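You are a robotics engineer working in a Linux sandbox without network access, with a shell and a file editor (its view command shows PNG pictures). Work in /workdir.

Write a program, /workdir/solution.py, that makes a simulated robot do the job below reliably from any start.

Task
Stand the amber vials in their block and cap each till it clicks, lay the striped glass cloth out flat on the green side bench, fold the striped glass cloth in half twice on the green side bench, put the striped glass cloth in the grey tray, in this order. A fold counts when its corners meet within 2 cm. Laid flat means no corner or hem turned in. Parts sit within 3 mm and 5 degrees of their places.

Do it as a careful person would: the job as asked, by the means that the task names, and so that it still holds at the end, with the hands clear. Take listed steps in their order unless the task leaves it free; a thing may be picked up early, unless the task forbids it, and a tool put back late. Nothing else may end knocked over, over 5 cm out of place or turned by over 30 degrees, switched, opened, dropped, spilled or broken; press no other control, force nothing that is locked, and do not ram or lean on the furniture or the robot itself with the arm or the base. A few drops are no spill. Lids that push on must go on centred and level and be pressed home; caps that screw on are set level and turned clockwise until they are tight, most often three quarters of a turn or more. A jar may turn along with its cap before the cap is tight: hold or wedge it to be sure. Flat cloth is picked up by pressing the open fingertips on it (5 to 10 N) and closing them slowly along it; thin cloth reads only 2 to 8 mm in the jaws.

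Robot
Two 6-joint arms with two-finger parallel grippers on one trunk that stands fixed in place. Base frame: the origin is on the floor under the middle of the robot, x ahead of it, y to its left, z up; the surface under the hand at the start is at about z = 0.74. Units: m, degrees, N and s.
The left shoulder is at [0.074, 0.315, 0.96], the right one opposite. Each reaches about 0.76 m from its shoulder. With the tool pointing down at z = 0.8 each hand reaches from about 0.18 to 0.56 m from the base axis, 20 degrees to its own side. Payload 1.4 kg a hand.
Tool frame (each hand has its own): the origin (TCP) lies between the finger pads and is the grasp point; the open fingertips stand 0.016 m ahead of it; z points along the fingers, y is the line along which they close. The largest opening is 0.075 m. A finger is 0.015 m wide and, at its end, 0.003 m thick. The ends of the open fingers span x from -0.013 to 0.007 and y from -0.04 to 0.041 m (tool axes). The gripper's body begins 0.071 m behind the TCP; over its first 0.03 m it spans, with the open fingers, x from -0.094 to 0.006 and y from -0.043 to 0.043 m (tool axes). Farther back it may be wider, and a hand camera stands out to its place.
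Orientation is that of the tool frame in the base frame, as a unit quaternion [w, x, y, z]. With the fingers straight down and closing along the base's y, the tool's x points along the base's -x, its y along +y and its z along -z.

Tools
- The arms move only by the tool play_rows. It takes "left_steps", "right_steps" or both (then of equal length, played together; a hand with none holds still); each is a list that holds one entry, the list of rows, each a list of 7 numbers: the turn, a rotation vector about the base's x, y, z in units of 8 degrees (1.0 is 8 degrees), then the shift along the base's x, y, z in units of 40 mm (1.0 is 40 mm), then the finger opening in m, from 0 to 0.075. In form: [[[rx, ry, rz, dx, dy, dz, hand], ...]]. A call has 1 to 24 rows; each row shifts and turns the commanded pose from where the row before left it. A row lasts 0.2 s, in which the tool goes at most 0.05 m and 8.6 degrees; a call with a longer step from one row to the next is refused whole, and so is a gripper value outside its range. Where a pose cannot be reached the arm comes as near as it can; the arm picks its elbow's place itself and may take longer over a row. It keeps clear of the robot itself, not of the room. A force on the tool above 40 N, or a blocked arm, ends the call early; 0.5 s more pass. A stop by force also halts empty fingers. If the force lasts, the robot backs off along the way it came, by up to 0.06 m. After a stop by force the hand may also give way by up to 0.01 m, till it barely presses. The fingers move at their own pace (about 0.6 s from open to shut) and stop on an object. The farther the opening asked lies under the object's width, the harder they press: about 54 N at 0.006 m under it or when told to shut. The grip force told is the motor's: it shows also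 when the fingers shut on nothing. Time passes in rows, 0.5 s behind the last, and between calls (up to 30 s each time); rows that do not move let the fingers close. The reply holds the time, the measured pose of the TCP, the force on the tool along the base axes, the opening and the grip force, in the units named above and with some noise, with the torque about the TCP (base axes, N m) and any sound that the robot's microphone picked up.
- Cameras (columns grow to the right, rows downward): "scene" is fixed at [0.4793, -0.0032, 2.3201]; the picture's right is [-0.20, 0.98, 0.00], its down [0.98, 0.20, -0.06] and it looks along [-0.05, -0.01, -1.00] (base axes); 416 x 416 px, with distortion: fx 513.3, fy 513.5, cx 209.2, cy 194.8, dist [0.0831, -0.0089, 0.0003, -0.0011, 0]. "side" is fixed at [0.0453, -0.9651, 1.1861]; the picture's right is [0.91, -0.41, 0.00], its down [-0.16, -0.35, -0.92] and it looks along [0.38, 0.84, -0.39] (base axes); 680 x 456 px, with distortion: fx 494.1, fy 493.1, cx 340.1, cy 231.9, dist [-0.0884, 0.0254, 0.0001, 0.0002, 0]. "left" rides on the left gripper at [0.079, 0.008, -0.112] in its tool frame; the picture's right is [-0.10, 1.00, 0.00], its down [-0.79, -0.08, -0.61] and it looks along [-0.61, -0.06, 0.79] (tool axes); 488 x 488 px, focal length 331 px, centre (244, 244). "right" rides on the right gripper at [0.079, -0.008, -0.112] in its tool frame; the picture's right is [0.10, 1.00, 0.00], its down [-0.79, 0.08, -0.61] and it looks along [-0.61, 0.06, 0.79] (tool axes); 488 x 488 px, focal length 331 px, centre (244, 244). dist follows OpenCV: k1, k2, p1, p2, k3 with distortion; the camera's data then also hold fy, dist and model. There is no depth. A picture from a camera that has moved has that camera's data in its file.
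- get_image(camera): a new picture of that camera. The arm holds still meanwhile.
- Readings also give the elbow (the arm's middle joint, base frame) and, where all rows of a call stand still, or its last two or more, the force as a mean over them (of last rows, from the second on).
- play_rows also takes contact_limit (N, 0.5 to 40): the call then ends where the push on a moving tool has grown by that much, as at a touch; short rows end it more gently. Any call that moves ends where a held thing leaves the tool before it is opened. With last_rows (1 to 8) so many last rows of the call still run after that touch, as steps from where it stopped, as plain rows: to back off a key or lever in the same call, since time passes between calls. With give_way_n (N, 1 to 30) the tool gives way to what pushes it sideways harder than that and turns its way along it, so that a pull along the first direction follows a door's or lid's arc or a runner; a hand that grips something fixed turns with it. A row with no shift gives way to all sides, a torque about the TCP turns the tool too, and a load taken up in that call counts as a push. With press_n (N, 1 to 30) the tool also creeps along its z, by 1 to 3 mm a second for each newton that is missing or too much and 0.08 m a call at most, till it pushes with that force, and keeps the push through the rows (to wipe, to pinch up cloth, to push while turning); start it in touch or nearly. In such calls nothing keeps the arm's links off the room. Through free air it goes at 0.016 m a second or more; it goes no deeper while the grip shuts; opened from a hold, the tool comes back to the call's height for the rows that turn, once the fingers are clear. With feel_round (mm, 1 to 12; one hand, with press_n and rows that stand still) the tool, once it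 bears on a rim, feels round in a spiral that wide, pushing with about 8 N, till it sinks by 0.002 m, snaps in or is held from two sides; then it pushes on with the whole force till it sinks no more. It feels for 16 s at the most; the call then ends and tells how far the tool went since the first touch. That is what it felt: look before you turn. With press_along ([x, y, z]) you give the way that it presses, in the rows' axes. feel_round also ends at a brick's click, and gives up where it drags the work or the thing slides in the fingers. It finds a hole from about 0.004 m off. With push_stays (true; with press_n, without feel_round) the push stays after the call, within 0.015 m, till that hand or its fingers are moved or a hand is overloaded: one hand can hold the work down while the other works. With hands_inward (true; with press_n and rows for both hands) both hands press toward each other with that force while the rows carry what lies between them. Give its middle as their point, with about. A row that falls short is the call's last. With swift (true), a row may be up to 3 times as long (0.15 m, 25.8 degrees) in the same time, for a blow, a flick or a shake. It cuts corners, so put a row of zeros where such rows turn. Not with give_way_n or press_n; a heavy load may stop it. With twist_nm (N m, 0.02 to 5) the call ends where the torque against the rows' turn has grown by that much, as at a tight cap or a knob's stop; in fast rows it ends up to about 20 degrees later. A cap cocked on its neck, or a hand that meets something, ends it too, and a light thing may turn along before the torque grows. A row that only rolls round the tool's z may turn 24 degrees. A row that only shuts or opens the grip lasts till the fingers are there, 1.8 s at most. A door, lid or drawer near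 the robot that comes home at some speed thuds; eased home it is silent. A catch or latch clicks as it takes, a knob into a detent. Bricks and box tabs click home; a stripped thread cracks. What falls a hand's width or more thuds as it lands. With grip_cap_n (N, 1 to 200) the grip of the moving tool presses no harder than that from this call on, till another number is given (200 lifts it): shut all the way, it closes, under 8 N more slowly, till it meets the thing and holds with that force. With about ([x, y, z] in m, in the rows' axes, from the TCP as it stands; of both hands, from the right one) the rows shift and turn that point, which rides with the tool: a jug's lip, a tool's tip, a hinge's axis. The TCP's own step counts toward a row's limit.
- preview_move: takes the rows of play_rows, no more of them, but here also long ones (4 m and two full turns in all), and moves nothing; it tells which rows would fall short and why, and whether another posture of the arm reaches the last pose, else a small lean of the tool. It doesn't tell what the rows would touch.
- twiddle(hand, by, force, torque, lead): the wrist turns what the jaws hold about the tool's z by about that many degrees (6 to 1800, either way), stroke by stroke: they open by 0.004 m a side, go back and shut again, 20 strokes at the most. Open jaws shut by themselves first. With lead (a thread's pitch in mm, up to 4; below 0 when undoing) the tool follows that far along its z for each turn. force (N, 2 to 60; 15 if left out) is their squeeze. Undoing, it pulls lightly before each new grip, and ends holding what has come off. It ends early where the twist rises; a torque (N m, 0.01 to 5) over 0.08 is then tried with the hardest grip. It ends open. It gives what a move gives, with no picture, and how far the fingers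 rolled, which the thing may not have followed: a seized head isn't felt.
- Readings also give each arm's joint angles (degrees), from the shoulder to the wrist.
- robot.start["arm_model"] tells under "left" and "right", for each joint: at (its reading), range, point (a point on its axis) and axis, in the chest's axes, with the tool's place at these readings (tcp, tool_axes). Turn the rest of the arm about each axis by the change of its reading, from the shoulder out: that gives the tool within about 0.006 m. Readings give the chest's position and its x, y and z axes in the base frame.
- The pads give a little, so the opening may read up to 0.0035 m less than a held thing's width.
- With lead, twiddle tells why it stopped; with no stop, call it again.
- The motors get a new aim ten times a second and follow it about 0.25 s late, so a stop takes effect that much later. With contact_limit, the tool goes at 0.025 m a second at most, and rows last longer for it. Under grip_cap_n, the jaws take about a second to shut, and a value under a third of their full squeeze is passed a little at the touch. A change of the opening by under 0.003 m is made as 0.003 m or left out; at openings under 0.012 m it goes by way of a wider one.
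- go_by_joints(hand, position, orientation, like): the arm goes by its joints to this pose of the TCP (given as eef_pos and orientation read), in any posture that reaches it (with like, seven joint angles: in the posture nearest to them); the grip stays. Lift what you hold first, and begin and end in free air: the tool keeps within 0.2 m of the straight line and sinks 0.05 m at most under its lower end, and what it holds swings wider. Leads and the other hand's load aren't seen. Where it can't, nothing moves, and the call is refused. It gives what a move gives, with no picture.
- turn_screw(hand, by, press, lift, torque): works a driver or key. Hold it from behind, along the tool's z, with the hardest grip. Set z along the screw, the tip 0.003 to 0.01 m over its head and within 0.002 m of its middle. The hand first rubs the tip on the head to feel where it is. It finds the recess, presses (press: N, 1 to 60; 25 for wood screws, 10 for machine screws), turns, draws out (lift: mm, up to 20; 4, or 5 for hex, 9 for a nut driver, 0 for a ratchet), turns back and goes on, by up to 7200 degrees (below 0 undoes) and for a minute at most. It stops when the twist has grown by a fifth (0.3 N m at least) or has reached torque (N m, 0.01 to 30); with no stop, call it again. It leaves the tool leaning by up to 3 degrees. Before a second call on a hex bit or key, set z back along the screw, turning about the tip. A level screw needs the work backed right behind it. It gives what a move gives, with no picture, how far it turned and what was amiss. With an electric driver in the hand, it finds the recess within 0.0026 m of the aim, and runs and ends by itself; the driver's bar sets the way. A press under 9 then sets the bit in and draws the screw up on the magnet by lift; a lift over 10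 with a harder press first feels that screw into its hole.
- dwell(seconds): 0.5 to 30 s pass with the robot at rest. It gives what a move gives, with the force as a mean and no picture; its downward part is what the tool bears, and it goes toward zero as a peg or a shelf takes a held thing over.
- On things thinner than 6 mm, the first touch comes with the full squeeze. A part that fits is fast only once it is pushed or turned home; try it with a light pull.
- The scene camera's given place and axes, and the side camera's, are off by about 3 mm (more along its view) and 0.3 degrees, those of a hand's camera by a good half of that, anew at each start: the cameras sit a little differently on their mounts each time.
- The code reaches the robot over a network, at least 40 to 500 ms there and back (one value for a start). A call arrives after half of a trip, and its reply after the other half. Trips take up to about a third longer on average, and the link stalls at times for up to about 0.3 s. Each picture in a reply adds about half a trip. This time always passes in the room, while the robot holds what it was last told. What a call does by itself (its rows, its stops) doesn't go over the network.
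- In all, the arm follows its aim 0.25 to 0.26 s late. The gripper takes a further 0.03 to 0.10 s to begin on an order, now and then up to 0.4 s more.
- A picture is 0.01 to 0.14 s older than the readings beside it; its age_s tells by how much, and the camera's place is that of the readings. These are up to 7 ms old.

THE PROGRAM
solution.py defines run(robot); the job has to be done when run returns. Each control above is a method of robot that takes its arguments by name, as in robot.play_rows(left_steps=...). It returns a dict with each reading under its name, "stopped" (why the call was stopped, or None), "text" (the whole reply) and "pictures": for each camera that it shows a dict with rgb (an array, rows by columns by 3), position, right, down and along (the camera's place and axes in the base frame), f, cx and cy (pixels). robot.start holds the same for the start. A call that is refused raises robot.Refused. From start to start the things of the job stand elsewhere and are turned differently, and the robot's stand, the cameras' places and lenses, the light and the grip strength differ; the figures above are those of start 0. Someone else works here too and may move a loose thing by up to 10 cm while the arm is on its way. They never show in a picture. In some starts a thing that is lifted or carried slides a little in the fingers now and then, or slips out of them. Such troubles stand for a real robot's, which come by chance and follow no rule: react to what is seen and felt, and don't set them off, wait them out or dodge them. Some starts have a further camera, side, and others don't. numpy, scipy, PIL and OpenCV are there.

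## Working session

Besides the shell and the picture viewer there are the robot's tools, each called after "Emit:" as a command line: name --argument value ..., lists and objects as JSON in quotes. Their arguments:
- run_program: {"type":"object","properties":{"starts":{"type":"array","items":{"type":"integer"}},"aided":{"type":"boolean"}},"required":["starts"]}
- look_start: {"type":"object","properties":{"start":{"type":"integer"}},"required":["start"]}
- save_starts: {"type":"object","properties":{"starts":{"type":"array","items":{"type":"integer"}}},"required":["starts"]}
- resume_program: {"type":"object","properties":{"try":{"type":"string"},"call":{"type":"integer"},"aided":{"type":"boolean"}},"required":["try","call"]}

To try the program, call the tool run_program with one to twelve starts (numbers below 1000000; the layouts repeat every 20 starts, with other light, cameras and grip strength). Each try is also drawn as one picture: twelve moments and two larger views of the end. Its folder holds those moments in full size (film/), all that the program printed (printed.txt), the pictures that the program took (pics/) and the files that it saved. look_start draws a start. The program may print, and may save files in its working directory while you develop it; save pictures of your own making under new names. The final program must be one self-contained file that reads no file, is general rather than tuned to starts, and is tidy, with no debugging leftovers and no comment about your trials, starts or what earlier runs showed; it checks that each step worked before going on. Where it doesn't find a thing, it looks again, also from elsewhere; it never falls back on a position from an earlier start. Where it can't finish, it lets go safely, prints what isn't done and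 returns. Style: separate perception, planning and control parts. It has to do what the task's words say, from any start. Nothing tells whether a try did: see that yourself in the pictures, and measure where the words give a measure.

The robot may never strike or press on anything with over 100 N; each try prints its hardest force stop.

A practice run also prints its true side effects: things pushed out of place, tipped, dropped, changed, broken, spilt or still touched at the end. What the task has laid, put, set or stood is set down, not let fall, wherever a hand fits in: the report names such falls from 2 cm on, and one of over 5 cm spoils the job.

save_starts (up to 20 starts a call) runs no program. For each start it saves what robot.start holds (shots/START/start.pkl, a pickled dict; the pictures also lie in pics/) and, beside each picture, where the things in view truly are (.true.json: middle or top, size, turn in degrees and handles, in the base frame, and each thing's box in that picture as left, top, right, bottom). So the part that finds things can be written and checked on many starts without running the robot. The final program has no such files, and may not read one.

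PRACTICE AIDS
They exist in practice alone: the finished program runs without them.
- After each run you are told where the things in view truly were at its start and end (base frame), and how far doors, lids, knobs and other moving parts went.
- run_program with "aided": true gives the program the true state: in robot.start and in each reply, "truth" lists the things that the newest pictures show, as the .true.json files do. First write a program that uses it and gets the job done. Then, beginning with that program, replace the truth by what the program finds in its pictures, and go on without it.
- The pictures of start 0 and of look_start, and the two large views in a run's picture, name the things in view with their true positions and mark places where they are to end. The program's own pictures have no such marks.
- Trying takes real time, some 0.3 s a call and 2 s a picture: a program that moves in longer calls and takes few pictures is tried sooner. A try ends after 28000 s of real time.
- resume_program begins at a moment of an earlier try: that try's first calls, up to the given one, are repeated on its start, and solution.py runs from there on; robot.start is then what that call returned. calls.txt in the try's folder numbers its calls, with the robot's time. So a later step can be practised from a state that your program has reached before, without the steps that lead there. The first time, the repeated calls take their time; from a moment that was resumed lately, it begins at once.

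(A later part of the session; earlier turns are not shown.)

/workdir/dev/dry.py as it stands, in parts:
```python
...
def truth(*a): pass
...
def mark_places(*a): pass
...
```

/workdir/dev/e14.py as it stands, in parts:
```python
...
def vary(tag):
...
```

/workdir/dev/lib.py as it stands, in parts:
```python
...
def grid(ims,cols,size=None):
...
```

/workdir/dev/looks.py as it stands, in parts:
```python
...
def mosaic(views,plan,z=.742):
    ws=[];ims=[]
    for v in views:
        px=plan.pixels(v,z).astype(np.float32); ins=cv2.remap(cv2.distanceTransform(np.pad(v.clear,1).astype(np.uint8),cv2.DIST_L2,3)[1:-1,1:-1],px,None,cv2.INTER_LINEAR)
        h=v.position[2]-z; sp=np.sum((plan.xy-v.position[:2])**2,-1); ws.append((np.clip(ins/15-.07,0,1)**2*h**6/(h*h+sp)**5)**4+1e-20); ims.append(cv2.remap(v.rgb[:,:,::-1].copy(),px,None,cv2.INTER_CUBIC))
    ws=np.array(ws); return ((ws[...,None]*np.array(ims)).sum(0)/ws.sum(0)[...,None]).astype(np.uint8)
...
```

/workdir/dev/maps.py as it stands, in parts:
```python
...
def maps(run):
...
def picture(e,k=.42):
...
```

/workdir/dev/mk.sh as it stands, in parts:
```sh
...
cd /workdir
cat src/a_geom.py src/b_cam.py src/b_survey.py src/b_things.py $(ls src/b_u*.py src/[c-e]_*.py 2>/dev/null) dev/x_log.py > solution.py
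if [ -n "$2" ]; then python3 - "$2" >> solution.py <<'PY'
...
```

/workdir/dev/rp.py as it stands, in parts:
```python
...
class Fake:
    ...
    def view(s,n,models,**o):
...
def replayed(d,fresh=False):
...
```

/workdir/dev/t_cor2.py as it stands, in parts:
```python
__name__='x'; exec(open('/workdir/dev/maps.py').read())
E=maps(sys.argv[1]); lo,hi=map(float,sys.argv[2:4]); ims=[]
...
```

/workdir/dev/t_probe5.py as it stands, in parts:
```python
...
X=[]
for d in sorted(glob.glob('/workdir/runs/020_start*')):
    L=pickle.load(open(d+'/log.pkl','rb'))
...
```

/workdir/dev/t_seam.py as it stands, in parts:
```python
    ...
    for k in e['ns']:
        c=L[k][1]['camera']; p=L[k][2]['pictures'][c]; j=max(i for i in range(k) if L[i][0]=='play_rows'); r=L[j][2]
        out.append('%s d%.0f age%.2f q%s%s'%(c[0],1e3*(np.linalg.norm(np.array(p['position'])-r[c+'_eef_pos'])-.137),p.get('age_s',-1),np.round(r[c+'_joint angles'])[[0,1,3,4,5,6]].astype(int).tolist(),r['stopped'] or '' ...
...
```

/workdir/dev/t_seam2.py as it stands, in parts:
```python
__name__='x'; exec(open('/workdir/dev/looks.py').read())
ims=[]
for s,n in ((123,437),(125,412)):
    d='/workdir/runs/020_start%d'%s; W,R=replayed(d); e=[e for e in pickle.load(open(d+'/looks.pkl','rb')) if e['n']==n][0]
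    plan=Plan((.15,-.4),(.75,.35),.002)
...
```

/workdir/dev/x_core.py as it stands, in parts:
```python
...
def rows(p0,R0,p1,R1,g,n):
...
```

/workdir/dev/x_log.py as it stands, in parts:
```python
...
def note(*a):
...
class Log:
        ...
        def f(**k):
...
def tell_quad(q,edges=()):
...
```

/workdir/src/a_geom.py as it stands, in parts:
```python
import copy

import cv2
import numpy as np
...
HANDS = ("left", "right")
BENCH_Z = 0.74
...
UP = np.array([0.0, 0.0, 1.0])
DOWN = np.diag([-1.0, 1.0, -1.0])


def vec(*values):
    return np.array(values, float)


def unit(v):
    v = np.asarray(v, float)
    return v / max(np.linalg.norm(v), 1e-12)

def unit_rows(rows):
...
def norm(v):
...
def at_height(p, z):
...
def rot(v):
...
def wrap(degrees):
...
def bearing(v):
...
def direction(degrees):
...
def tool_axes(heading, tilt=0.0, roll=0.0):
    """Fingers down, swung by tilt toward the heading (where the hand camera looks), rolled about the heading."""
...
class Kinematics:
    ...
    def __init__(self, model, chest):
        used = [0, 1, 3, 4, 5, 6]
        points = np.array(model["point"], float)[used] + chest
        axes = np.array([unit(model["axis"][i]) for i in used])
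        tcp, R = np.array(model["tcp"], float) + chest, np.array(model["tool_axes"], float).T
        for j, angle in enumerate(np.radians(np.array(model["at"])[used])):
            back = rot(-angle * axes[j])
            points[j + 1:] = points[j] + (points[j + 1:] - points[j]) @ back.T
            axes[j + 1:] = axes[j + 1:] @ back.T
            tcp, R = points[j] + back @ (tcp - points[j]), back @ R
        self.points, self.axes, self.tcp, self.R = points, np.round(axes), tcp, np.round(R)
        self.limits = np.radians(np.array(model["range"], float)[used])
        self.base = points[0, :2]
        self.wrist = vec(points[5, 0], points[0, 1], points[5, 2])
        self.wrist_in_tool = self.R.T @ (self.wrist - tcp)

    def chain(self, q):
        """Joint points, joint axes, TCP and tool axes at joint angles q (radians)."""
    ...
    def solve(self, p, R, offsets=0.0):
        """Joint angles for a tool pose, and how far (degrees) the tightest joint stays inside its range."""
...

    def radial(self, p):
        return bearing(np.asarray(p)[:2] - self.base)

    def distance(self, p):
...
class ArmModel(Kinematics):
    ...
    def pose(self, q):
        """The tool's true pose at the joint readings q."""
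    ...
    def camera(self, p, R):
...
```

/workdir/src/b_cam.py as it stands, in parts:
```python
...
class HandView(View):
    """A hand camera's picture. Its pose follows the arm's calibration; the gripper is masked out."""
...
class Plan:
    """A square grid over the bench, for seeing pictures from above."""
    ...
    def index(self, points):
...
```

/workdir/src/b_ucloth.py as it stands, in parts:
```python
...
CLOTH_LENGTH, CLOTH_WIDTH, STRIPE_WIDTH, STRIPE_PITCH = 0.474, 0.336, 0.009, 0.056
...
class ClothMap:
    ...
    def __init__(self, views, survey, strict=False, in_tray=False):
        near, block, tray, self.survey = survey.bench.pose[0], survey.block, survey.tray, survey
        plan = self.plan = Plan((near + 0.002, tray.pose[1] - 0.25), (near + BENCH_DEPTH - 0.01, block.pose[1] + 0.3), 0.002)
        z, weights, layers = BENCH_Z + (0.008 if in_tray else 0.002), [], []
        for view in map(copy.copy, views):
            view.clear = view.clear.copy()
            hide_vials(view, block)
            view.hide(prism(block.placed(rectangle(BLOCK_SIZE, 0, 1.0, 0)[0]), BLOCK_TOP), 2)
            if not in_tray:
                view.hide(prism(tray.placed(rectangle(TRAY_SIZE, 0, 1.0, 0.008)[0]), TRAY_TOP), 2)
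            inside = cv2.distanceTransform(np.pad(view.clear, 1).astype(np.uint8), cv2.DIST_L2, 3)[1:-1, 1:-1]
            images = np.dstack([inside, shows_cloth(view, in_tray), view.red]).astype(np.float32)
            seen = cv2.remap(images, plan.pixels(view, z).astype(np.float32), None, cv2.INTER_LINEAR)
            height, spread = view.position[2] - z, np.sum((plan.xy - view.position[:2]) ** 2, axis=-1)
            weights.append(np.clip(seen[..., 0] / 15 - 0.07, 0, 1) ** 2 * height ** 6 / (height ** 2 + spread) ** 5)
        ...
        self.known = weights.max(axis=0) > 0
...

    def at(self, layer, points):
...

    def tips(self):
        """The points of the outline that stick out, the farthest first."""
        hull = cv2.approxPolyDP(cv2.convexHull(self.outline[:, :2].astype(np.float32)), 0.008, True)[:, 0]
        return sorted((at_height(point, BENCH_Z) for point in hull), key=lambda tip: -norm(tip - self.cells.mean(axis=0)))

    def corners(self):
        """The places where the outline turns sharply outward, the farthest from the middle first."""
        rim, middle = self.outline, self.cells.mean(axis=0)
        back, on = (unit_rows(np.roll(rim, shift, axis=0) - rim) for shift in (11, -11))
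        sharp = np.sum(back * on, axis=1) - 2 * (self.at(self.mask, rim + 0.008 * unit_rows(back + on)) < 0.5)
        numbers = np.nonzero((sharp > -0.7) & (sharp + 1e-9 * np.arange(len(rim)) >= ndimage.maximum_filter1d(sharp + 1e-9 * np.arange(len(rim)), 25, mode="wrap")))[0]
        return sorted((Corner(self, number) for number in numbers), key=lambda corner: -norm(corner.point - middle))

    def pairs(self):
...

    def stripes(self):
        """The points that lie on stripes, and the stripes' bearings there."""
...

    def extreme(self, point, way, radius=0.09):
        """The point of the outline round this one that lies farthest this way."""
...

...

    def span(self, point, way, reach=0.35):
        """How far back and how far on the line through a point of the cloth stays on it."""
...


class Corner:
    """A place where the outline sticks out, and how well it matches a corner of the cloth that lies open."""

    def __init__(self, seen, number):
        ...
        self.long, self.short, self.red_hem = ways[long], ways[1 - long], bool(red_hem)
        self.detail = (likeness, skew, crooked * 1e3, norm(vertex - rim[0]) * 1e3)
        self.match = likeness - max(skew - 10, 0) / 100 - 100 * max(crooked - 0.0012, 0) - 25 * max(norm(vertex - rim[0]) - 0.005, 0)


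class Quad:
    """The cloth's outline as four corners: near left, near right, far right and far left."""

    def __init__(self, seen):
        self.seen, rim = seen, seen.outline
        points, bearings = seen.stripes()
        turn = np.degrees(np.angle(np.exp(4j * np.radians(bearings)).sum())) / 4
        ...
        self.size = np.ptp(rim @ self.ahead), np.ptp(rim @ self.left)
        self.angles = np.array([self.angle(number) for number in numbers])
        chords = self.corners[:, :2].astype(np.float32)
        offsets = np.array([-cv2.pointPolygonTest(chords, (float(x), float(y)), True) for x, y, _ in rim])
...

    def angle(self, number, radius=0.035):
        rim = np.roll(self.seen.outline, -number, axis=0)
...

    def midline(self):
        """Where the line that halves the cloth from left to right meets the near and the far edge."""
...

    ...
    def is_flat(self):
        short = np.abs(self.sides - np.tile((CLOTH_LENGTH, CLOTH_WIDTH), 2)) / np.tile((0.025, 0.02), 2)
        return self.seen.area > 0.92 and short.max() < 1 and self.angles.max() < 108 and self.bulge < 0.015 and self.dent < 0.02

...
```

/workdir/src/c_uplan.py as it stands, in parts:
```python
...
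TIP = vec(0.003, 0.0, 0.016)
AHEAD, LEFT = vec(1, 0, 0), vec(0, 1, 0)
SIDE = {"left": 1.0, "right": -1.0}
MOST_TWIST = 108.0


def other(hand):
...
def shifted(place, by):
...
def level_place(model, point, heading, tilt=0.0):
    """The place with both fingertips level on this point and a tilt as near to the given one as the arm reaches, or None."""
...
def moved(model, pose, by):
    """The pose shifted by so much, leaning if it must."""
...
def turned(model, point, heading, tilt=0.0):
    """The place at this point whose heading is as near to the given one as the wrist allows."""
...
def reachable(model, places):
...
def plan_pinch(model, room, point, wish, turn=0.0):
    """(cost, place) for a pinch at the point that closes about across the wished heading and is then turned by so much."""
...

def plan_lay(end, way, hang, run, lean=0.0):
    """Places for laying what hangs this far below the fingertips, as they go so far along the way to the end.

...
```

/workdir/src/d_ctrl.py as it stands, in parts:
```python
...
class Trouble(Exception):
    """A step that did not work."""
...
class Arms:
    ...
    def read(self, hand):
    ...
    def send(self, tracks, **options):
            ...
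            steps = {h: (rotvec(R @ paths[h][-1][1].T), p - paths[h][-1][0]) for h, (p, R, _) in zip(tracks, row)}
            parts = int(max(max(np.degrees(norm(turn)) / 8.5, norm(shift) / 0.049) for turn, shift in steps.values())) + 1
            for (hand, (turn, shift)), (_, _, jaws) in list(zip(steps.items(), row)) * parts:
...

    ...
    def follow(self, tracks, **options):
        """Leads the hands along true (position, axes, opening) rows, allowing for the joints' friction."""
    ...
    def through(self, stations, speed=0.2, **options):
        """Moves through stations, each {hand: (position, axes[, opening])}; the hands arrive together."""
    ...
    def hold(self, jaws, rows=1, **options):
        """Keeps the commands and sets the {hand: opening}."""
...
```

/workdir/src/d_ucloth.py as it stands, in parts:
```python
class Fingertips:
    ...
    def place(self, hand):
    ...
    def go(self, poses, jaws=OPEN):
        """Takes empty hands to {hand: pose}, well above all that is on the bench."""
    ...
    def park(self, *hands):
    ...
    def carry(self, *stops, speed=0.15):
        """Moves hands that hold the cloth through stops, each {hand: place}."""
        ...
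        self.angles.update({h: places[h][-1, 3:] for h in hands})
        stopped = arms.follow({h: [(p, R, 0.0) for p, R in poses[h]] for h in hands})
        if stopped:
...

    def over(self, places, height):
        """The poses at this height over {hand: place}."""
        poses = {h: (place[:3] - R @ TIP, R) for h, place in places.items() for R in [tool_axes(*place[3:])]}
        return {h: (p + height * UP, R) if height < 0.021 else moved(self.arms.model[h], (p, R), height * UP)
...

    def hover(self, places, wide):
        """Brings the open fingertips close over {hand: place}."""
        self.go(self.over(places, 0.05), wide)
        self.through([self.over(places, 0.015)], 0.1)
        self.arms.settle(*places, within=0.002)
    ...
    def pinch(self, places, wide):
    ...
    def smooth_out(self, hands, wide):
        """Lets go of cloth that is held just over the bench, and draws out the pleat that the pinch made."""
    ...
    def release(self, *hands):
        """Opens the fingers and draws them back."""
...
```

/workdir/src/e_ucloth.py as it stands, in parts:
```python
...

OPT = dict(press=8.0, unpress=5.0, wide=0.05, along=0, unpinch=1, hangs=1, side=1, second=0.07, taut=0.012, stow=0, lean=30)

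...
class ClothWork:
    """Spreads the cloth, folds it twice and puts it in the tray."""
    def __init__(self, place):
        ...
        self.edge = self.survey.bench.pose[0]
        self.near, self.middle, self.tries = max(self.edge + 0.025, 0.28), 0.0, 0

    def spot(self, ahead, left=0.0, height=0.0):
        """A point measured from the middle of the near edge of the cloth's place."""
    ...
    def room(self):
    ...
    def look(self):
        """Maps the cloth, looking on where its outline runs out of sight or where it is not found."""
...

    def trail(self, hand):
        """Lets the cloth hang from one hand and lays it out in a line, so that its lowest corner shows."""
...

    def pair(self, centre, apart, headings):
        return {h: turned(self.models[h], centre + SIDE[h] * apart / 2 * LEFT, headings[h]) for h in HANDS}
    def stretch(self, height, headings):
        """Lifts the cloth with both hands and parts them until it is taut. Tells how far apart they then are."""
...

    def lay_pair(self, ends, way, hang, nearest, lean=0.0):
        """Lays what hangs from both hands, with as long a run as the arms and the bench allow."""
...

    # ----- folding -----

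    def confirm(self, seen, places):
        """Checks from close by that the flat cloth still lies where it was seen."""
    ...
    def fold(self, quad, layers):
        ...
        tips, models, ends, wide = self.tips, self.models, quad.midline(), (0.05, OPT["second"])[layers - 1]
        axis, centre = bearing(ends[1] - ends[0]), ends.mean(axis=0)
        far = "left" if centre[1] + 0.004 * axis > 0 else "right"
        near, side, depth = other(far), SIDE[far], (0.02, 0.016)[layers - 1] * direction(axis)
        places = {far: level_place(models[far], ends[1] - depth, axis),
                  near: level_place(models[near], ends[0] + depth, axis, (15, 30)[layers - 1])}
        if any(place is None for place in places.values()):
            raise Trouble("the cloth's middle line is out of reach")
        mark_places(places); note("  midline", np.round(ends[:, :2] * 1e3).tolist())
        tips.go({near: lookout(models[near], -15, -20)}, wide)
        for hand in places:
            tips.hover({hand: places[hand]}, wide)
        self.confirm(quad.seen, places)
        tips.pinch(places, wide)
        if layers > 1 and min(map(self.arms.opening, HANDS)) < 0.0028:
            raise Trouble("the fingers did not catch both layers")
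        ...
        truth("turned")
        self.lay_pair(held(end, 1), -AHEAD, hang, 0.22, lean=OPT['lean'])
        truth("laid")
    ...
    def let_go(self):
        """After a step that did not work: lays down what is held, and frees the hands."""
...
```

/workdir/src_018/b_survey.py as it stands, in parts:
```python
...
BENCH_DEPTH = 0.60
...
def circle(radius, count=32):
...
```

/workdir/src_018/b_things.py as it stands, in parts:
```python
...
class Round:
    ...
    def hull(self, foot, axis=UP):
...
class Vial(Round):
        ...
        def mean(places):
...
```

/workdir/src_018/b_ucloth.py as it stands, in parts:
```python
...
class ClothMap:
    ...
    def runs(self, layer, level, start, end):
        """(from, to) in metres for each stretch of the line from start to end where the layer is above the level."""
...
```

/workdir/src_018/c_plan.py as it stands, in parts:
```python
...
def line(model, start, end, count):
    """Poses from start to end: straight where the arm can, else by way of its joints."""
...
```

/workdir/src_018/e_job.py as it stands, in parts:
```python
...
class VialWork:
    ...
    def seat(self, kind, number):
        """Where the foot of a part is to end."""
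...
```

View /workdir/dev/m0.png

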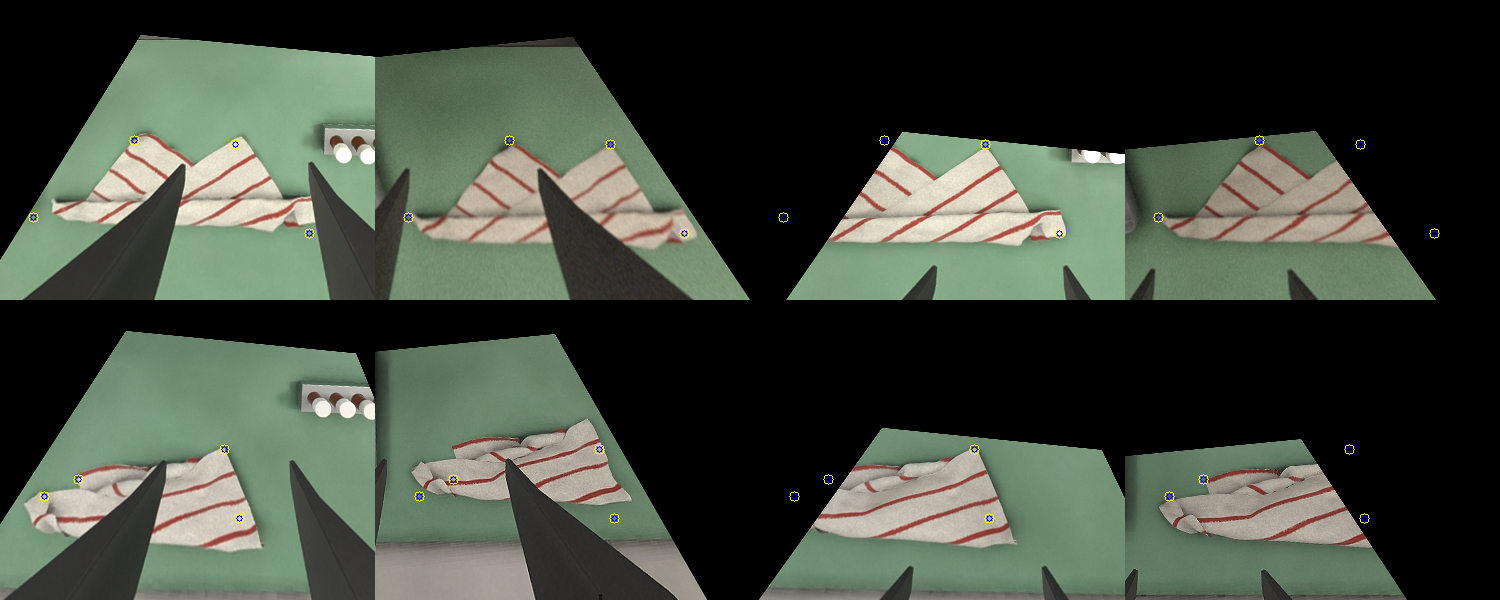

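```bash
cd /workdir && cat > dev/t_seam3.py <<'E'
__name__='x'; exec(open('/workdir/dev/looks.py').read())
ims=[]
for s,n,j in ((125,412,1),(123,437,0)):
    d='/workdir/runs/020_start%d'%s; W,R=replayed(d); E=pickle.load(open(d+'/looks.pkl','rb')); i=[e['n'] for e in E].index(n)
    for e in E[i-1:i+2]:
        k=e['ns'][j]; v=R.view(k,W.models); ims.append(cv2.resize(v.rgb[:,:,::-1],(300,300))); r=R.L[k][2]; c=R.L[k][1]['camera']; p=r['pictures'][c]
        m=max(i for i in range(k) if R.L[i][0]=='play_rows'); rows=np.array(R.L[m][1][c+'_steps'][0])
        print(s,e['n'],k-m,np.round(p['position'],3),np.round(p['along'],3),p['age_s'],len(rows),np.round(rows[-1],2),'dt',round(R.L[m][2]['t']-[x[2]['t'] for x in R.L[:m] if x[2].get('t')][-1],1),R.L[m][2][c+'_force'])
cv2.imwrite('/workdir/dev/m0.png',grid(ims,6))
E
python3 dev/t_seam3.py
```

```text
125 387 2 [ 0.214 -0.273  1.142] [ 0.67   0.039 -0.741] 0.078 10 [ 0.03  0.11  0.   -0.76  0.24  0.47  0.08] dt 2.8 [1.3, -0.8, 1.2]
125 412 2 [ 0.218 -0.27   1.142] [ 0.681  0.031 -0.732] 0.09 14 [ 0.08  0.05 -0.65 -0.56  0.1   0.33  0.08] dt 3.6 [2.0, -0.6, 0.8]
125 438 2 [ 0.216 -0.271  1.137] [ 0.672  0.039 -0.739] 0.075 6 [-0.01  0.2   0.    0.04  0.18  0.91  0.08] dt 2.0 [-1.9, 0.0, -1.9]
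123 410 1 [0.187 0.118 1.132] [ 0.702 -0.08  -0.708] 0.04 13 [-0.06 -0.01  0.63 -0.08 -0.18  0.36  0.08] dt 3.3 [-1.4, 0.8, -0.5]
123 437 1 [0.188 0.118 1.137] [ 0.718 -0.094 -0.69 ] 0.041 14 [-0.14  0.06  0.89 -0.61 -0.2   0.32  0.08] dt 3.4 [1.3, -1.1, 0.4]
123 462 1 [0.188 0.118 1.129] [ 0.704 -0.08  -0.706] 0.03 9 [ 0.06 -0.07 -0.93 -0.14 -0.38  0.52  0.08] dt 2.4 [0.0, 0.9, -1.1]
```

View /workdir/dev/m0.png

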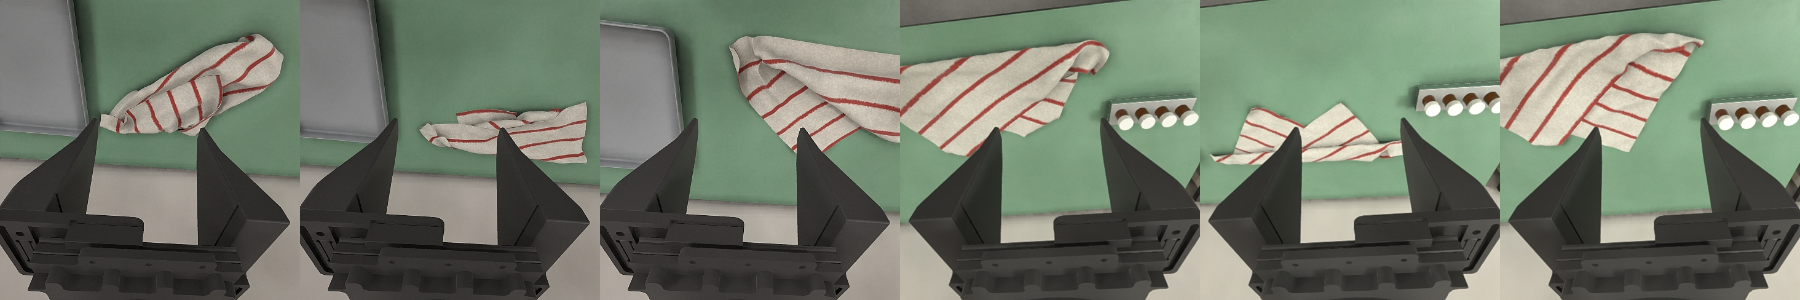

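```bash
cd /workdir && cat > dev/t_seam4.py <<'E'
__name__='x'; exec(open('/workdir/dev/looks.py').read())
for d in sorted(glob.glob('/workdir/runs/020_start*')):
    W,R=replayed(d); E=pickle.load(open(d+'/looks.pkl','rb')); wall=W.survey.bench.pose[0]+.6; out=[]; errs=[]
    for e in E[:14]:
        for j,k in enumerate(e['ns'][:2]):
            (c,p),=R.L[k][2]['pictures'].items(); rgb=p['rgb'][:400,255:285].astype(float).mean(1); g=ndimage.uniform_filter1d(rgb[:,1]/(rgb[:,0]+rgb[:,2]+1)*2,3)
            m=W.models[c]; v=HandView.__new__(HandView); ax=np.column_stack([p[x] for x in('right','down','along')]); tool=ax@m.seat[1].T; q=m.solve(p['position']-tool@m.seat[0],tool)[0]; pos,ax=m.camera(*m.pose(q))
            rows=np.nonzero(g[:370]>(np.percentile(g,85)+np.median(g[345:365]))/2)[0]
            if not len(rows): continue
            ray=ax@vec((270-244)/331,(rows[-1]-244)/331,1); err=np.degrees(np.arctan2(ray[0],-ray[2])-np.arctan2(wall-pos[0],pos[2]-.74)); errs.append(err)
            mm=max(i for i in range(k) if R.L[i][0]=='play_rows'); r=np.array(R.L[mm][1][c+'_steps'][0])[-1]
            out.append((err,'%s%d:%.1f(%.1f,%.1f)'%(c[0],e['n'],err,r[3],r[5])))
    md=np.median(errs); print(d[-3:],len(errs),'med %.1f'%md,*[o for x,o in out if abs(x-md)>1.2][:8])
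E
python3 dev/t_seam4.py
```

```text
120 26 med -0.4
123 28 med -0.3 r301:1.1(-0.8,0.5) l325:-7.3(-0.9,0.6) l437:-2.4(-0.6,0.3) l610:-7.6(-0.9,0.6)
125 28 med -0.8 r387:-10.4(-0.8,0.5) r412:-7.2(-0.6,0.3) r537:-3.7(-0.5,0.3)
127 28 med -0.4 r289:-2.4(-0.9,0.5)
128 28 med -0.2 r506:-2.9(-0.9,0.6)
129 28 med -0.3 l330:-3.8(-0.9,0.6) l548:-3.7(-1.0,0.5) r594:9.4(-0.5,0.7) r594:13.5(0.7,-0.1)
130 24 med -0.4
133 28 med -0.4
134 28 med -0.2
136 24 med -0.2
138 28 med -0.3
139 28 med -0.5 l345:-2.9(-0.9,0.6) l466:-4.1(-0.8,0.6)
```

```bash
cd /workdir && grep -n -E "^tray|^block|rim|TROUBLE back|ROOM|TROUBLE room" runs/020_start139/note.txt | cut -c1-150 | tail -22; tail -30 runs/020_start139/note.txt | grep -E "#" | cut -c1-250 | tail -6; grep -h -E "ROOM" runs/020_*/note.txt | cut -c1-120; python3 - <<'E'
import pickle
a=pickle.load(open('/workdir/runs/020_start120/log.pkl','rb'))[0][2]['arm_model']['left']; print(a['range'])
E
```

```text
148:tray [ 0.5588 -0.4026  0.1562] 0 False
149:  rim 0.0026
150:tray [ 0.4596 -0.483   0.0132] 0 False
151:ROOM 0.28 -0.05 [ 0.4596 -0.483   0.0132] [ 0.4406  0.3779 -0.0174] 370.7
244:tray [ 0.4598 -0.483   0.0165] 0 False
253:tray [ 0.4585 -0.4858  0.0135] 0 False
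254:tray [ 0.4592 -0.4824  0.0127] 0 True
255:tray [ 0.458  -0.4823  0.0124] 0 True
256:tray [ 0.4577 -0.4823  0.0132] 0 True
257:tray [ 0.4584 -0.4825  0.0129] 0 True
258:TROUBLE back the tray could not be moved
   #557 t=751.4 play_rows {'stopped': 'stopped in row 8 (right hand): the held thing left the tool; the commanded pose is now the measured one'}
T carried # 563 t None [[438,-287,746],[457,-142,782],[457,-139,803],[479,43,750]] 0.27 top 0.987 d01,32,03,12,02,13 150 190 332 21 159 189
T laid # 566 t None [[425,-359,757],[484,-371,773],[483,-389,775],[516,-223,743]] 0.25 top 0.798 d01,32,03,12,02,13 62 172 164 18 67 154
T tray # 572 t None [[425,-359,757],[484,-364,773],[483,-383,773],[510,-217,744]] 0.26 top 0.798 d01,32,03,12,02,13 61 170 166 19 64 152
T tray # 604 t None [[430,-359,756],[484,-362,773],[481,-381,770],[510,-214,745]] 0.27 top 0.796 d01,32,03,12,02,13 56 171 165 19 57 152
T end # 606 t None [[430,-359,756],[484,-362,773],[481,-381,770],[510,-214,745]] 0.27 top 0.796 d01,32,03,12,02,13 56 171 165 19 57 152
ROOM 0.28 -0.05 [ 0.4526 -0.4811  0.0017] [0.4396 0.3777 0.004 ] 329.6
ROOM 0.28 -0.053460584353001606 [ 0.4745 -0.5325  0.3419] [ 0.4406  0.3233 -0.0209] 355.5
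ROOM 0.28 -0.09565830994945307 [ 0.4469 -0.5317 -0.0094] [ 0.3374  0.2816 -0.045 ] 385.5
ROOM 0.28 -0.05449348441714802 [ 0.4519 -0.5123  0.0159] [ 0.3924  0.3221 -0.0139] 363.0
ROOM 0.28 0.05 [ 0.4448 -0.3848 -0.004 ] [ 0.3924  0.528  -0.0012] 502.4
ROOM 0.28 -0.05241108984258755 [ 0.5076 -0.5418 -0.0658] [ 0.3919  0.3239 -0.0025] 355.9
ROOM 0.28 0.13000000000000067 [ 0.4458 -0.3057  0.0053] [ 0.3941  0.6268 -0.003 ] 368.8
ROOM 0.31536708619893195 -0.05411056778565121 [ 0.4724 -0.5989  0.0015] [ 0.4899  0.3224 -0.0137] 459.6
ROOM 0.28 -0.05 [ 0.4525 -0.4842  0.0105] [ 0.3908  0.3787 -0.0082] 336.2
ROOM 0.28 -0.05 [ 0.4534 -0.4867 -0.0026] [0.4391 0.4782 0.0005] 441.7
ROOM 0.315435235528949 -0.05 [ 0.4758 -0.485   0.0007] [ 0.4913  0.3785 -0.0111] 456.0
ROOM 0.28 -0.05 [ 0.4596 -0.483   0.0132] [ 0.4406  0.3779 -0.0174] 370.7
[[-148.0, 173.0], [-88.0, 118.0], [0.0, 0.0], [2.0, 175.0], [-88.0, 88.0], [2.0, 178.0], [-118.0, 118.0]]
```

```bash
cd /workdir && cp -r src src_020 && python3 - <<'E'
import re
def sub(s,a,b,n=1):
    assert s.count(a)>=1,a
    return s.replace(a,b)
def between(s,a,b,new):
    i=s.index(a); j=s.index(b,i); return s[:i]+new+s[j:]
# ---- geometry
s=open('src/a_geom.py').read()
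s=sub(s,'''        self.base = points[0, :2]
''','''        self.limits[2, 1] = np.radians(MOST_ELBOW_BEND)
        self.base = points[0, :2]
''')
s=sub(s,'''DOWN = np.diag([-1.0, 1.0, -1.0])
''','''DOWN = np.diag([-1.0, 1.0, -1.0])
MOST_ELBOW_BEND = 144.0

# The balls (x, y, z, radius in mm) round the upper arm, the forearm, the wrist and the hand that the arms keep apart.
ARM_BALLS = (((41, 0, 156, 50), (13, -1, 250, 62)),
             ((-32, 50, 21, 42), (-19, -68, 40, 20), (-56, -1, 139, 45), (-47, -51, 254, 11)),
             ((12, 0, 11, 56), (-45, -2, 70, 46)),
             ((-25, -27, -117, 4), (-38, 4, -118, 5), (98, -11, -112, 11), (-122, 51, -59, 2), (-63, -29, -93, 16),
              (-44, -20, 25, 21)))
''')
s=sub(s,'''    def radial(self, p):''','''    def balls(self, p, R):
        """The arm at this tool pose as balls (x, y, z, radius)."""
        q = self.solve(p, R)[0]
        points, turn, frames = self.chain(q)[0], rot(q[0] * self.axes[0]), []
        for j in (1, 2, 3):
            turn = turn @ rot(q[j] * self.axes[j])
            frames.append((points[j], turn))
        return np.vstack([np.column_stack([origin + balls[:, :3] @ axes.T, balls[:, 3]])
                          for (origin, axes), link in zip(frames + [(p, R)], ARM_BALLS) for balls in [np.array(link) / 1000]])

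    def radial(self, p):''')
open('src/a_geom.py','w').write(s)

# ---- perception
s=open('src/b_ucloth.py').read()
s=sub(s,"plan = self.plan = Plan((near + 0.002, tray.pose[1] - 0.25), (near + BENCH_DEPTH - 0.01, block.pose[1] + 0.3), 0.002)",
 "plan = self.plan = Plan((near + 0.002, max(survey.ends[0], -0.8)), (near + BENCH_DEPTH - 0.01, min(survey.ends[1], 0.8)), 0.002)")
s=between(s,"    def tips(self):","    def stripes(self):",'''    def tips(self):
        """The places where the outline turns sharply outward or touches its hull."""
        rim = self.outline
        back, on = (unit_rows(np.roll(rim, shift, axis=0) - rim) for shift in (11, -11))
        hollow = self.at(self.mask, rim + 0.008 * unit_rows(back + on)) < 0.5
        sharpness = np.sum(back * on, axis=1) - 2 * hollow + np.linspace(0, 1e-6, len(rim))
        numbers = list(np.nonzero((sharpness > -0.7) & (sharpness == ndimage.maximum_filter1d(sharpness, 25, mode="wrap")))[0])
        for point in cv2.approxPolyDP(cv2.convexHull(rim[:, :2].astype(np.float32)), 0.008, True)[:, 0]:
            distances = np.linalg.norm(rim[:, :2] - point, axis=1)
            numbers += [distances.argmin()] * bool(distances[numbers].min(initial=1.0) > 0.03)
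        return [Tip(self, number) for number in numbers]

''')
s=between(s,"    def extreme(self","    def span(self",'''    def shows_hem(self, start, end, inward):
        """How much of the strip along this line has only stripes that run along it, as beside a long edge on top."""
        (points, bearings), length = self.stripes, norm(end - start)
        share, depth = (points - start) @ (end - start) / length ** 2, (points - start) @ inward
        parallel, strip = np.abs(wrap(2 * (bearings - bearing(end - start)))) < 50, (depth > -0.015) & (depth < 0.08)
        one_stripe = STRIPE_WIDTH * 0.14 * length / self.plan.cell ** 2
        good, bad = (np.histogram(share[strip & which], 6, (0.08, 0.92))[0] / one_stripe for which in (parallel, ~parallel))
        return np.mean((good > 0.45) & (bad < np.maximum(0.35, 0.6 * good))) - 0.5 * bad.mean()

''')
s=sub(s,"    def stripes(self):","    @cached_property\n    def stripes(self):")
s=sub(s,"    def tips(self):","    @cached_property\n    def tips(self):")
s=sub(s,"seen.stripes()","seen.stripes")
s=sub(s,'''class Corner:
    """A place where the outline sticks out, and how well it matches a corner of the cloth that lies open."""''','''class Tip:
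    """A place where the outline sticks out, and how well it matches a corner of the cloth that lies open."""''')
s=sub(s,"        self.detail = (likeness, skew, crooked * 1e3, norm(vertex - rim[0]) * 1e3)\n","")
s=sub(s,'''25 * max(norm(vertex - rim[0]) - 0.005, 0)
''','''25 * max(norm(vertex - rim[0]) - 0.005, 0)
        if self.is_corner():
            self.inward = unit(self.long + self.short)

    def is_corner(self):
        return self.match > 0.55
''')
s=sub(s,'''        self.angles = np.array([self.angle(number) for number in numbers])
''','''        self.matches = np.array([max((tip.match for tip in seen.tips if norm(tip.point - corner) < 0.015), default=0.0)
                                 for corner in self.corners])
''')
s=between(s,"    def angle(self, number","    def midline","")
s=sub(s,"return self.seen.area > 0.92 and short.max() < 1 and self.angles.max() < 108 and self.bulge < 0.015 and self.dent < 0.02",
 "return self.seen.area > 0.94 and short.max() < 1 and self.matches.min() > 0.55 and self.bulge < 0.015 and self.dent < 0.02")
open('src/b_ucloth.py','w').write(s)
s=open('src/a_geom.py').read(); s=sub(s,"import copy\n","import copy\nfrom functools import cached_property\n"); open('src/a_geom.py','w').write(s)

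# ---- planning
s=open('src/c_uplan.py').read()
s=s[:s.index("def plan_lay(")]+'''def plan_lay(end, way, top, run, lean=0.0):
    """Places for laying what hangs from this height, as the fingertips go so far along the way to the end.

    The path is shallowest where the cloth touches down, so that its hem trails and does not curl under."""
    roll = lean * np.sign(np.cross(way, direction(end[3]))[2])
    return [shifted(end, height * UP - back * way) + (0, 0, 0, 0, 0, share * roll) for back, height, share in
            ((run, top, 0), (0.55 * run + 0.014, 0.64 * top + 0.01, 0), (0.03, 0.027, 0.9), (0, 0.008 + 0.0002 * lean, 1))]


def exact_pose(place):
    R = tool_axes(*place[3:])
    return place[:3] - R @ TIP, R


def arm_gap(models, places):
    """The least distance between the two arms with the fingertips at these places or close over them."""
    gaps = []
    for height in (0.0, 0.06):
        left, right = (models[h].balls(*exact_pose(shifted(places[h], height * UP))) for h in HANDS)
        gaps.append((np.linalg.norm(left[:, None, :3] - right[:, :3], axis=2) - left[:, 3:] - right[:, 3]).min())
    return min(gaps)


def plan_crossing(models, near, far):
    """(far hand, {hand: place}) for pinches at a near and a far point, across the line between them; None if there are none."""
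    axis, options = bearing(far - near), []
    for hand in HANDS:
        for tilts in np.ndindex(9, 3):
            places = {other(hand): level_place(models[other(hand)], near, axis, 4 * tilts[0]),
                      hand: level_place(models[hand], far, axis, -8 * tilts[1])}
            if all(place is not None for place in places.values()):
                tilt, far_tilt = places[other(hand)][4], places[hand][4]
                if near[0] - WRIST_LENGTH * np.sin(np.radians(tilt)) > TRUNK_CLEAR:
                    gap = arm_gap(models, places)
                    options += [(min(gap, 0.035) - 0.0002 * (abs(tilt) + abs(far_tilt)), hand, places)] * bool(gap > 0.004)
    return max(options, key=lambda option: option[0])[1:] if options else None


# =====================================================================================================
# Planning: where to take the cloth next in order to spread it
# =====================================================================================================

class Grasp:
    """Tips of the cloth to be pinched, {hand: tip}. For a long edge, side is 1 if the cloth lies beyond it, else -1."""

    def __init__(self, merit, tips, side=0):
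        self.merit, self.tips, self.side = merit, tips, side

    def turn(self, hand):
        """How far the hand must turn, after the pinch, for the cloth to hang untwisted from left to right."""
        tip, across = self.tips[hand], self.tips[other(hand)].point - self.tips[hand].point
        return wrap(-90 * SIDE[hand] - bearing(tip.long if self.side and tip.is_corner() and tip.long @ across > 0 else across))


def tip_pairs(seen):
    return [dict(left=a, right=b) for a in seen.tips for b in seen.tips if a.point[1] - b.point[1] > 0.2]


def edge_grasps(seen):
    """The long edges that show: by two like corners, or by a corner and the tip toward which its hem runs."""
    for tips in tip_pairs(seen):
        corner, end = sorted(tips.values(), key=lambda tip: -tip.match)
        way, length = unit(end.point - corner.point), norm(end.point - corner.point)
        if not corner.is_corner() or not 0.28 < length < 0.505:
            continue
        across = np.cross(unit(tips["left"].point - tips["right"].point), UP)
        side = np.sign((corner.short - corner.long * (corner.short @ way)) @ across)
        hem, askew = seen.shows_hem(corner.point, end.point, side * across), np.degrees(np.arccos(np.clip(corner.long @ way, -1, 1)))
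        if end.is_corner() and end.red_hem == corner.red_hem and end.long @ way < 0 and askew < 60:
            yield Grasp(1 + corner.match + 2 * end.match + hem / 2 - 2 * abs(length - CLOTH_LENGTH), tips, side)
        elif end.match < 0.8 and askew < 25 and hem > 0.5 and length > 0.34:
            yield Grasp(corner.match + hem - 5 * abs(length - CLOTH_LENGTH) - askew / 50, tips, side)


def far_grasps(seen):
    """Pairs of tips that lie far apart."""
    return [Grasp(10 * length + 0.4 * sum(tip.is_corner() for tip in tips.values()), tips) for tips in tip_pairs(seen)
            for length in [norm(tips["left"].point - tips["right"].point)] if length > 0.32]


def single_grasps(seen, models, last):
    """Single tips: corners and those that stick out far, but not the one that was held last."""
    middle = seen.cells.mean(axis=0)
    return [Grasp(10 * norm(tip.point - (middle if last is None else last)) + tip.is_corner(), {hand: tip})
            for tip in seen.tips for hand in [min(HANDS, key=lambda hand: models[hand].distance(tip.point))]]


def plan_grasp(models, room, grasps, shunned):
    """(grasp, {hand: place}) for the best of the grasps that the hands can make, or None."""
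    def worth(grasp):
        return grasp.merit - sum(norm(tip.point - point) < 0.025 for tip in grasp.tips.values() for point in shunned) / 2

    best = (-np.inf, None)
    for grasp in sorted(grasps, key=worth, reverse=True)[:8]:
        if worth(grasp) > best[0] and all(tip.point[0] > room.wall - BENCH_DEPTH + 0.006 for tip in grasp.tips.values()):
            plans = {hand: plan_pinch(models[hand], room, tip.point + 0.028 * tip.inward, bearing(tip.inward),
                                      grasp.turn(hand) if len(grasp.tips) > 1 else 0.0) for hand, tip in grasp.tips.items()}
            places, cost = {hand: plan[1] for hand, plan in plans.items()}, sum(plan[0] for plan in plans.values())
            if cost < 25 and (len(places) == 1 or arm_gap(models, places) > 0.012) and worth(grasp) - cost / 15 > best[0]:
                best = (worth(grasp) - cost / 15, (grasp, places))
    return best[1]
'''
s=sub(s,"MOST_TWIST = 108.0\n","MOST_TWIST, WRIST_LENGTH, TRUNK_CLEAR = 108.0, 0.26, 0.2\n")
open('src/c_uplan.py','w').write(s)

# ---- control
s=open('src/d_ctrl.py').read()
s=sub(s,"parts = int(max(max(np.degrees(norm(turn)) / 8.5, norm(shift) / 0.049) for turn, shift in steps.values())) + 1",
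"longest = max(max(np.degrees(norm(turn)) / 8.5, norm(shift) / 0.049) for turn, shift in steps.values())\n            parts = int(longest / (3 if options.get(\"swift\") else 1)) + 1")
open('src/d_ctrl.py','w').write(s)
s=open('src/d_ucloth.py').read()
s=sub(s,"stopped = arms.follow({h: [(p, R, 0.0) for p, R in poses[h]] for h in hands})","stopped = arms.follow({h: [(p, R, 0.0) for p, R in poses[h]] for h in hands}, **({\"swift\": True} if speed > 0.2 else {}))")
s=sub(s,"poses = {h: (place[:3] - R @ TIP, R) for h, place in places.items() for R in [tool_axes(*place[3:])]}","poses = {h: exact_pose(place) for h, place in places.items()}")
s=sub(s,'''        self.go(self.over(places, 0.05), wide)
''','''        if len(places) > 1 and places["left"][1] - places["right"][1] < 0.25:
            aside = self.over({h: shifted(place, 0.09 * SIDE[h] * LEFT) for h, place in places.items()}, 0.135)
            self.go({h: moved(self.arms.model[h], pose, 0 * UP) for h, pose in aside.items()}, wide)
            self.through([self.over(places, 0.05)], 0.15)
        else:
            self.go(self.over(places, 0.05), wide)
''')
open('src/d_ucloth.py','w').write(s)

# ---- job
s=open('src/e_ucloth.py').read()
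s=sub(s,"OPT = dict(press=8.0, unpress=5.0, wide=0.05, along=0, unpinch=1, hangs=1, side=1, second=0.07, taut=0.012, stow=0, lean=30)",
 "OPT = dict(press=8.0, unpress=5.0, wide=0.045, speed=0.12, swing=0, hangs=1, second=0.07, taut=0.012, stow=0, lean=30)")
s=sub(s,"self.near, self.middle, self.tries = max(self.edge + 0.025, 0.28), 0.0, 0","self.near, self.middle = max(self.edge + 0.025, 0.28), 0.0")
s=between(s,"    def trail(self, hand):","    def pair(self",'''    def lay(self, paths, way, speed):
        """Takes the hanging cloth to the start of the paths, lets it come to rest and lays it."""
        tips, swing = self.tips, 0.11 * OPT["swing"] * (speed > 0.2)
        tips.carry({h: shifted(path[0], swing * way + 0.01 * UP) for h, path in paths.items()}, speed=0.12)
        self.arms.hold(dict.fromkeys(paths, 0.0), rows=4)
        truth("hung", None)
        tips.carry(*[dict(zip(paths, places)) for places in zip(*paths.values())][0 if swing else 1:], speed=speed)

    def trail(self, hand):
        """Lets the cloth hang from one hand and lays it out in a line, so that its lowest corner shows."""
        tips, side, model = self.tips, SIDE[hand], self.models[hand]
        end = turned(model, self.spot(0.28, 0.25 * side), 0.0)
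        for back in np.arange(0.2, -0.1, -0.02):
            way = end[:3] - vec(max(self.edge + 0.08, 0.3), self.middle - back * side, BENCH_Z)
            path = plan_lay(end, unit(way), 0.55, norm(way))
            if reachable(model, path):
                break
        tips.park(other(hand))
        tips.carry({hand: shifted(end, (0.4 - end[0], 0.1 * side - end[1], 0.4)) if tips.tip(hand)[2] > BENCH_Z + 0.2
                    else np.r_[at_height(tips.tip(hand), BENCH_Z + 0.3), tips.angles[hand][0], 0, 0]},
                   {hand: shifted(path[0], 0.11 * unit(way) + 0.02 * UP)})
        self.lay({hand: path}, unit(way), OPT["speed"])
        tips.release(hand)

    def hang(self, places):
        """Pinches the cloth with one hand and trails it. Tells where that hand let go."""
        (hand,) = places
        self.tips.park(other(hand))
        self.tips.hover(places, 0.05)
        self.tips.pinch(places, 0.05)
        self.trail(hand)
        return at_height(self.tips.tip(hand), BENCH_Z)

''')
s=between(s,"    def lay_pair(self","    # ----- folding",'''    def lay_pair(self, ends, way, top, speed, lean=0.0):
        """Lays what hangs from both hands, with as long a run as the arms and the bench allow."""
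        farthest = min(0.76, self.edge + BENCH_DEPTH - 0.05 - 0.04 * OPT["swing"] * (speed > 0.2))
        for run in np.arange(top + 0.17, 0.1, -0.015):
            paths = {h: plan_lay(ends[h], way, top, run, lean) for h in HANDS}
            if all(0.19 < paths[h][0][0] < farthest and reachable(self.models[h], paths[h]) for h in HANDS):
                break
        note("  lay", way[0], "top %.3f run %.3f" % (top, run))
        self.lay(paths, way, speed)

    def spread_by(self, grasp, places):
        """Takes the cloth by two tips, stretches it and lays it so that it trails."""
        tips, wide = self.tips, OPT["wide"]
        tips.hover(places, wide)
        tips.pinch(places, wide)
        headings = {h: places[h][3] + grasp.turn(h) for h in HANDS}
        apart = self.stretch(0.36 if grasp.side else 0.42, headings)
        ends = self.pair(self.spot(CLOTH_WIDTH - 0.02 if grasp.side < 0 else 0.02), apart + OPT["taut"] * abs(grasp.side), headings)
        self.lay_pair(ends, AHEAD if grasp.side < 0 else -AHEAD, 0.31 if grasp.side or apart < 0.5 else 0.26, OPT["speed"])
        if grasp.side:
            tips.smooth_out(HANDS, wide)
        else:
            tips.release(*HANDS)

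    def spread(self, least=0):
        """Works the cloth from a heap to a diagonal, from there to a long edge, and by its edges till it lies flat."""
        best, stale, diagonals, held, shunned = 0.0, 0, 0, None, []
        for step in range(40):
            choice = None
            try:
                seen = self.look()
                quad = Quad(seen)
                tell_quad(quad)
                if quad.is_flat() and step >= least:
                    return quad
                best, stale = max(best, seen.area), 0 if seen.area > best + 0.04 else stale + 1
                edges = [grasp for grasp in edge_grasps(seen) if stale < (7 if grasp.merit > 2 else 3)]
                pairs = far_grasps(seen) if diagonals < 2 and (step >= OPT["hangs"] or seen.area > 0.4) else []
                for grasps in (edges, pairs, single_grasps(seen, self.models, held)):
                    choice = choice or plan_grasp(self.models, self.room(), grasps, shunned)
                if choice is None:
                    raise Trouble("the cloth is out of reach")
                grasp, places = choice
                mark_places(places); vary("edge" if grasp.side else "pair" if len(places) > 1 else "hang", grasp)
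                held = self.spread_by(grasp, places) if len(places) > 1 else self.hang(places)
                best, diagonals, shunned = best * abs(grasp.side), (diagonals + 1) * (len(places) > 1 and not grasp.side), []
            except Trouble as trouble:
                note("TROUBLE", trouble)
                shunned += [tip.point for tip in choice[0].tips.values()] if choice else []
                self.let_go()
        raise Trouble("the cloth could not be laid flat")

''')
s=between(s,"        axis, centre = bearing(ends[1] - ends[0]), ends.mean(axis=0)\n","        self.confirm(quad.seen, places)\n        tips.pinch(places, wide)\n        if layers",'''        axis, centre = bearing(ends[1] - ends[0]), ends.mean(axis=0)
        depth = (0.02, 0.016)[layers - 1] * direction(axis)
        plan = plan_crossing(models, ends[0] + depth, ends[1] - depth)
        if plan is None:
            raise Trouble("the cloth's middle line is out of reach")
        (far, places), near, side = plan, other(plan[0]), SIDE[plan[0]]
        mark_places(places); note("  midline", np.round(ends[:, :2] * 1e3).tolist(), far, "gap %.0f" % (arm_gap(models, places) * 1e3))
        tips.hover(places, wide)
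''')
s=sub(s,"self.lay_pair(held(end, 1), -AHEAD, hang, 0.22, lean=OPT['lean'])","self.lay_pair(held(end, 1), -AHEAD, hang + 0.008, OPT[\"fold_speed\"], OPT[\"lean\"])")
s=sub(s,"stow=0, lean=30)","stow=0, lean=30, fold_speed=0.12)")
open('src/e_ucloth.py','w').write(s)
E
cat > dev/t_pol.py <<'E'
__name__='x'; exec(open('/workdir/dev/maps.py').read())
E=maps(sys.argv[1]); lo,hi=map(float,sys.argv[2:4]); ims=[]; Ws={}; t=time.time()
for i,e in enumerate(E):
    m=e['m']
    if not lo<m.area<hi: continue
    if e['d'] not in Ws: Ws[e['d']]=replayed(e['d'])[0]
    W=Ws[e['d']]; W.survey.tray.pose,W.survey.block.pose=e['tray'],e['block']; C=ClothWork(W); im,f=picture(e,.3); im[:8,:70]=0; ch=None
    for G in (list(edge_grasps(m)),far_grasps(m),single_grasps(m,W.models,None)): ch=ch or plan_grasp(W.models,C.room(),G,[])
    if ch:
        g,P=ch; pts=[f(p) for p in P.values()]; cv2.line(im,pts[0],pts[-1],(0,0,0) if not g.side else (0,255,0) if g.merit>2 else (0,160,255),2)
        for p in P.values(): cv2.circle(im,f(p),3,(0,0,0),-1)
    cv2.putText(im,'%d %.2f %s %s'%(i,m.area,'%.1f %d'%(g.merit,g.side) if ch else 'NONE','FLAT'*bool(Quad(m).is_flat())),(2,9),0,.35,(0,255,255),1); ims.append(im[:150,:195])
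cv2.imwrite('/workdir/dev/m0.png',grid(ims[:100],10)); print(len(ims),(time.time()-t)/len(ims))
E
python3 dev/t_pol.py 020 .4 1.1
```

```text
97 0.25028391474301054
```

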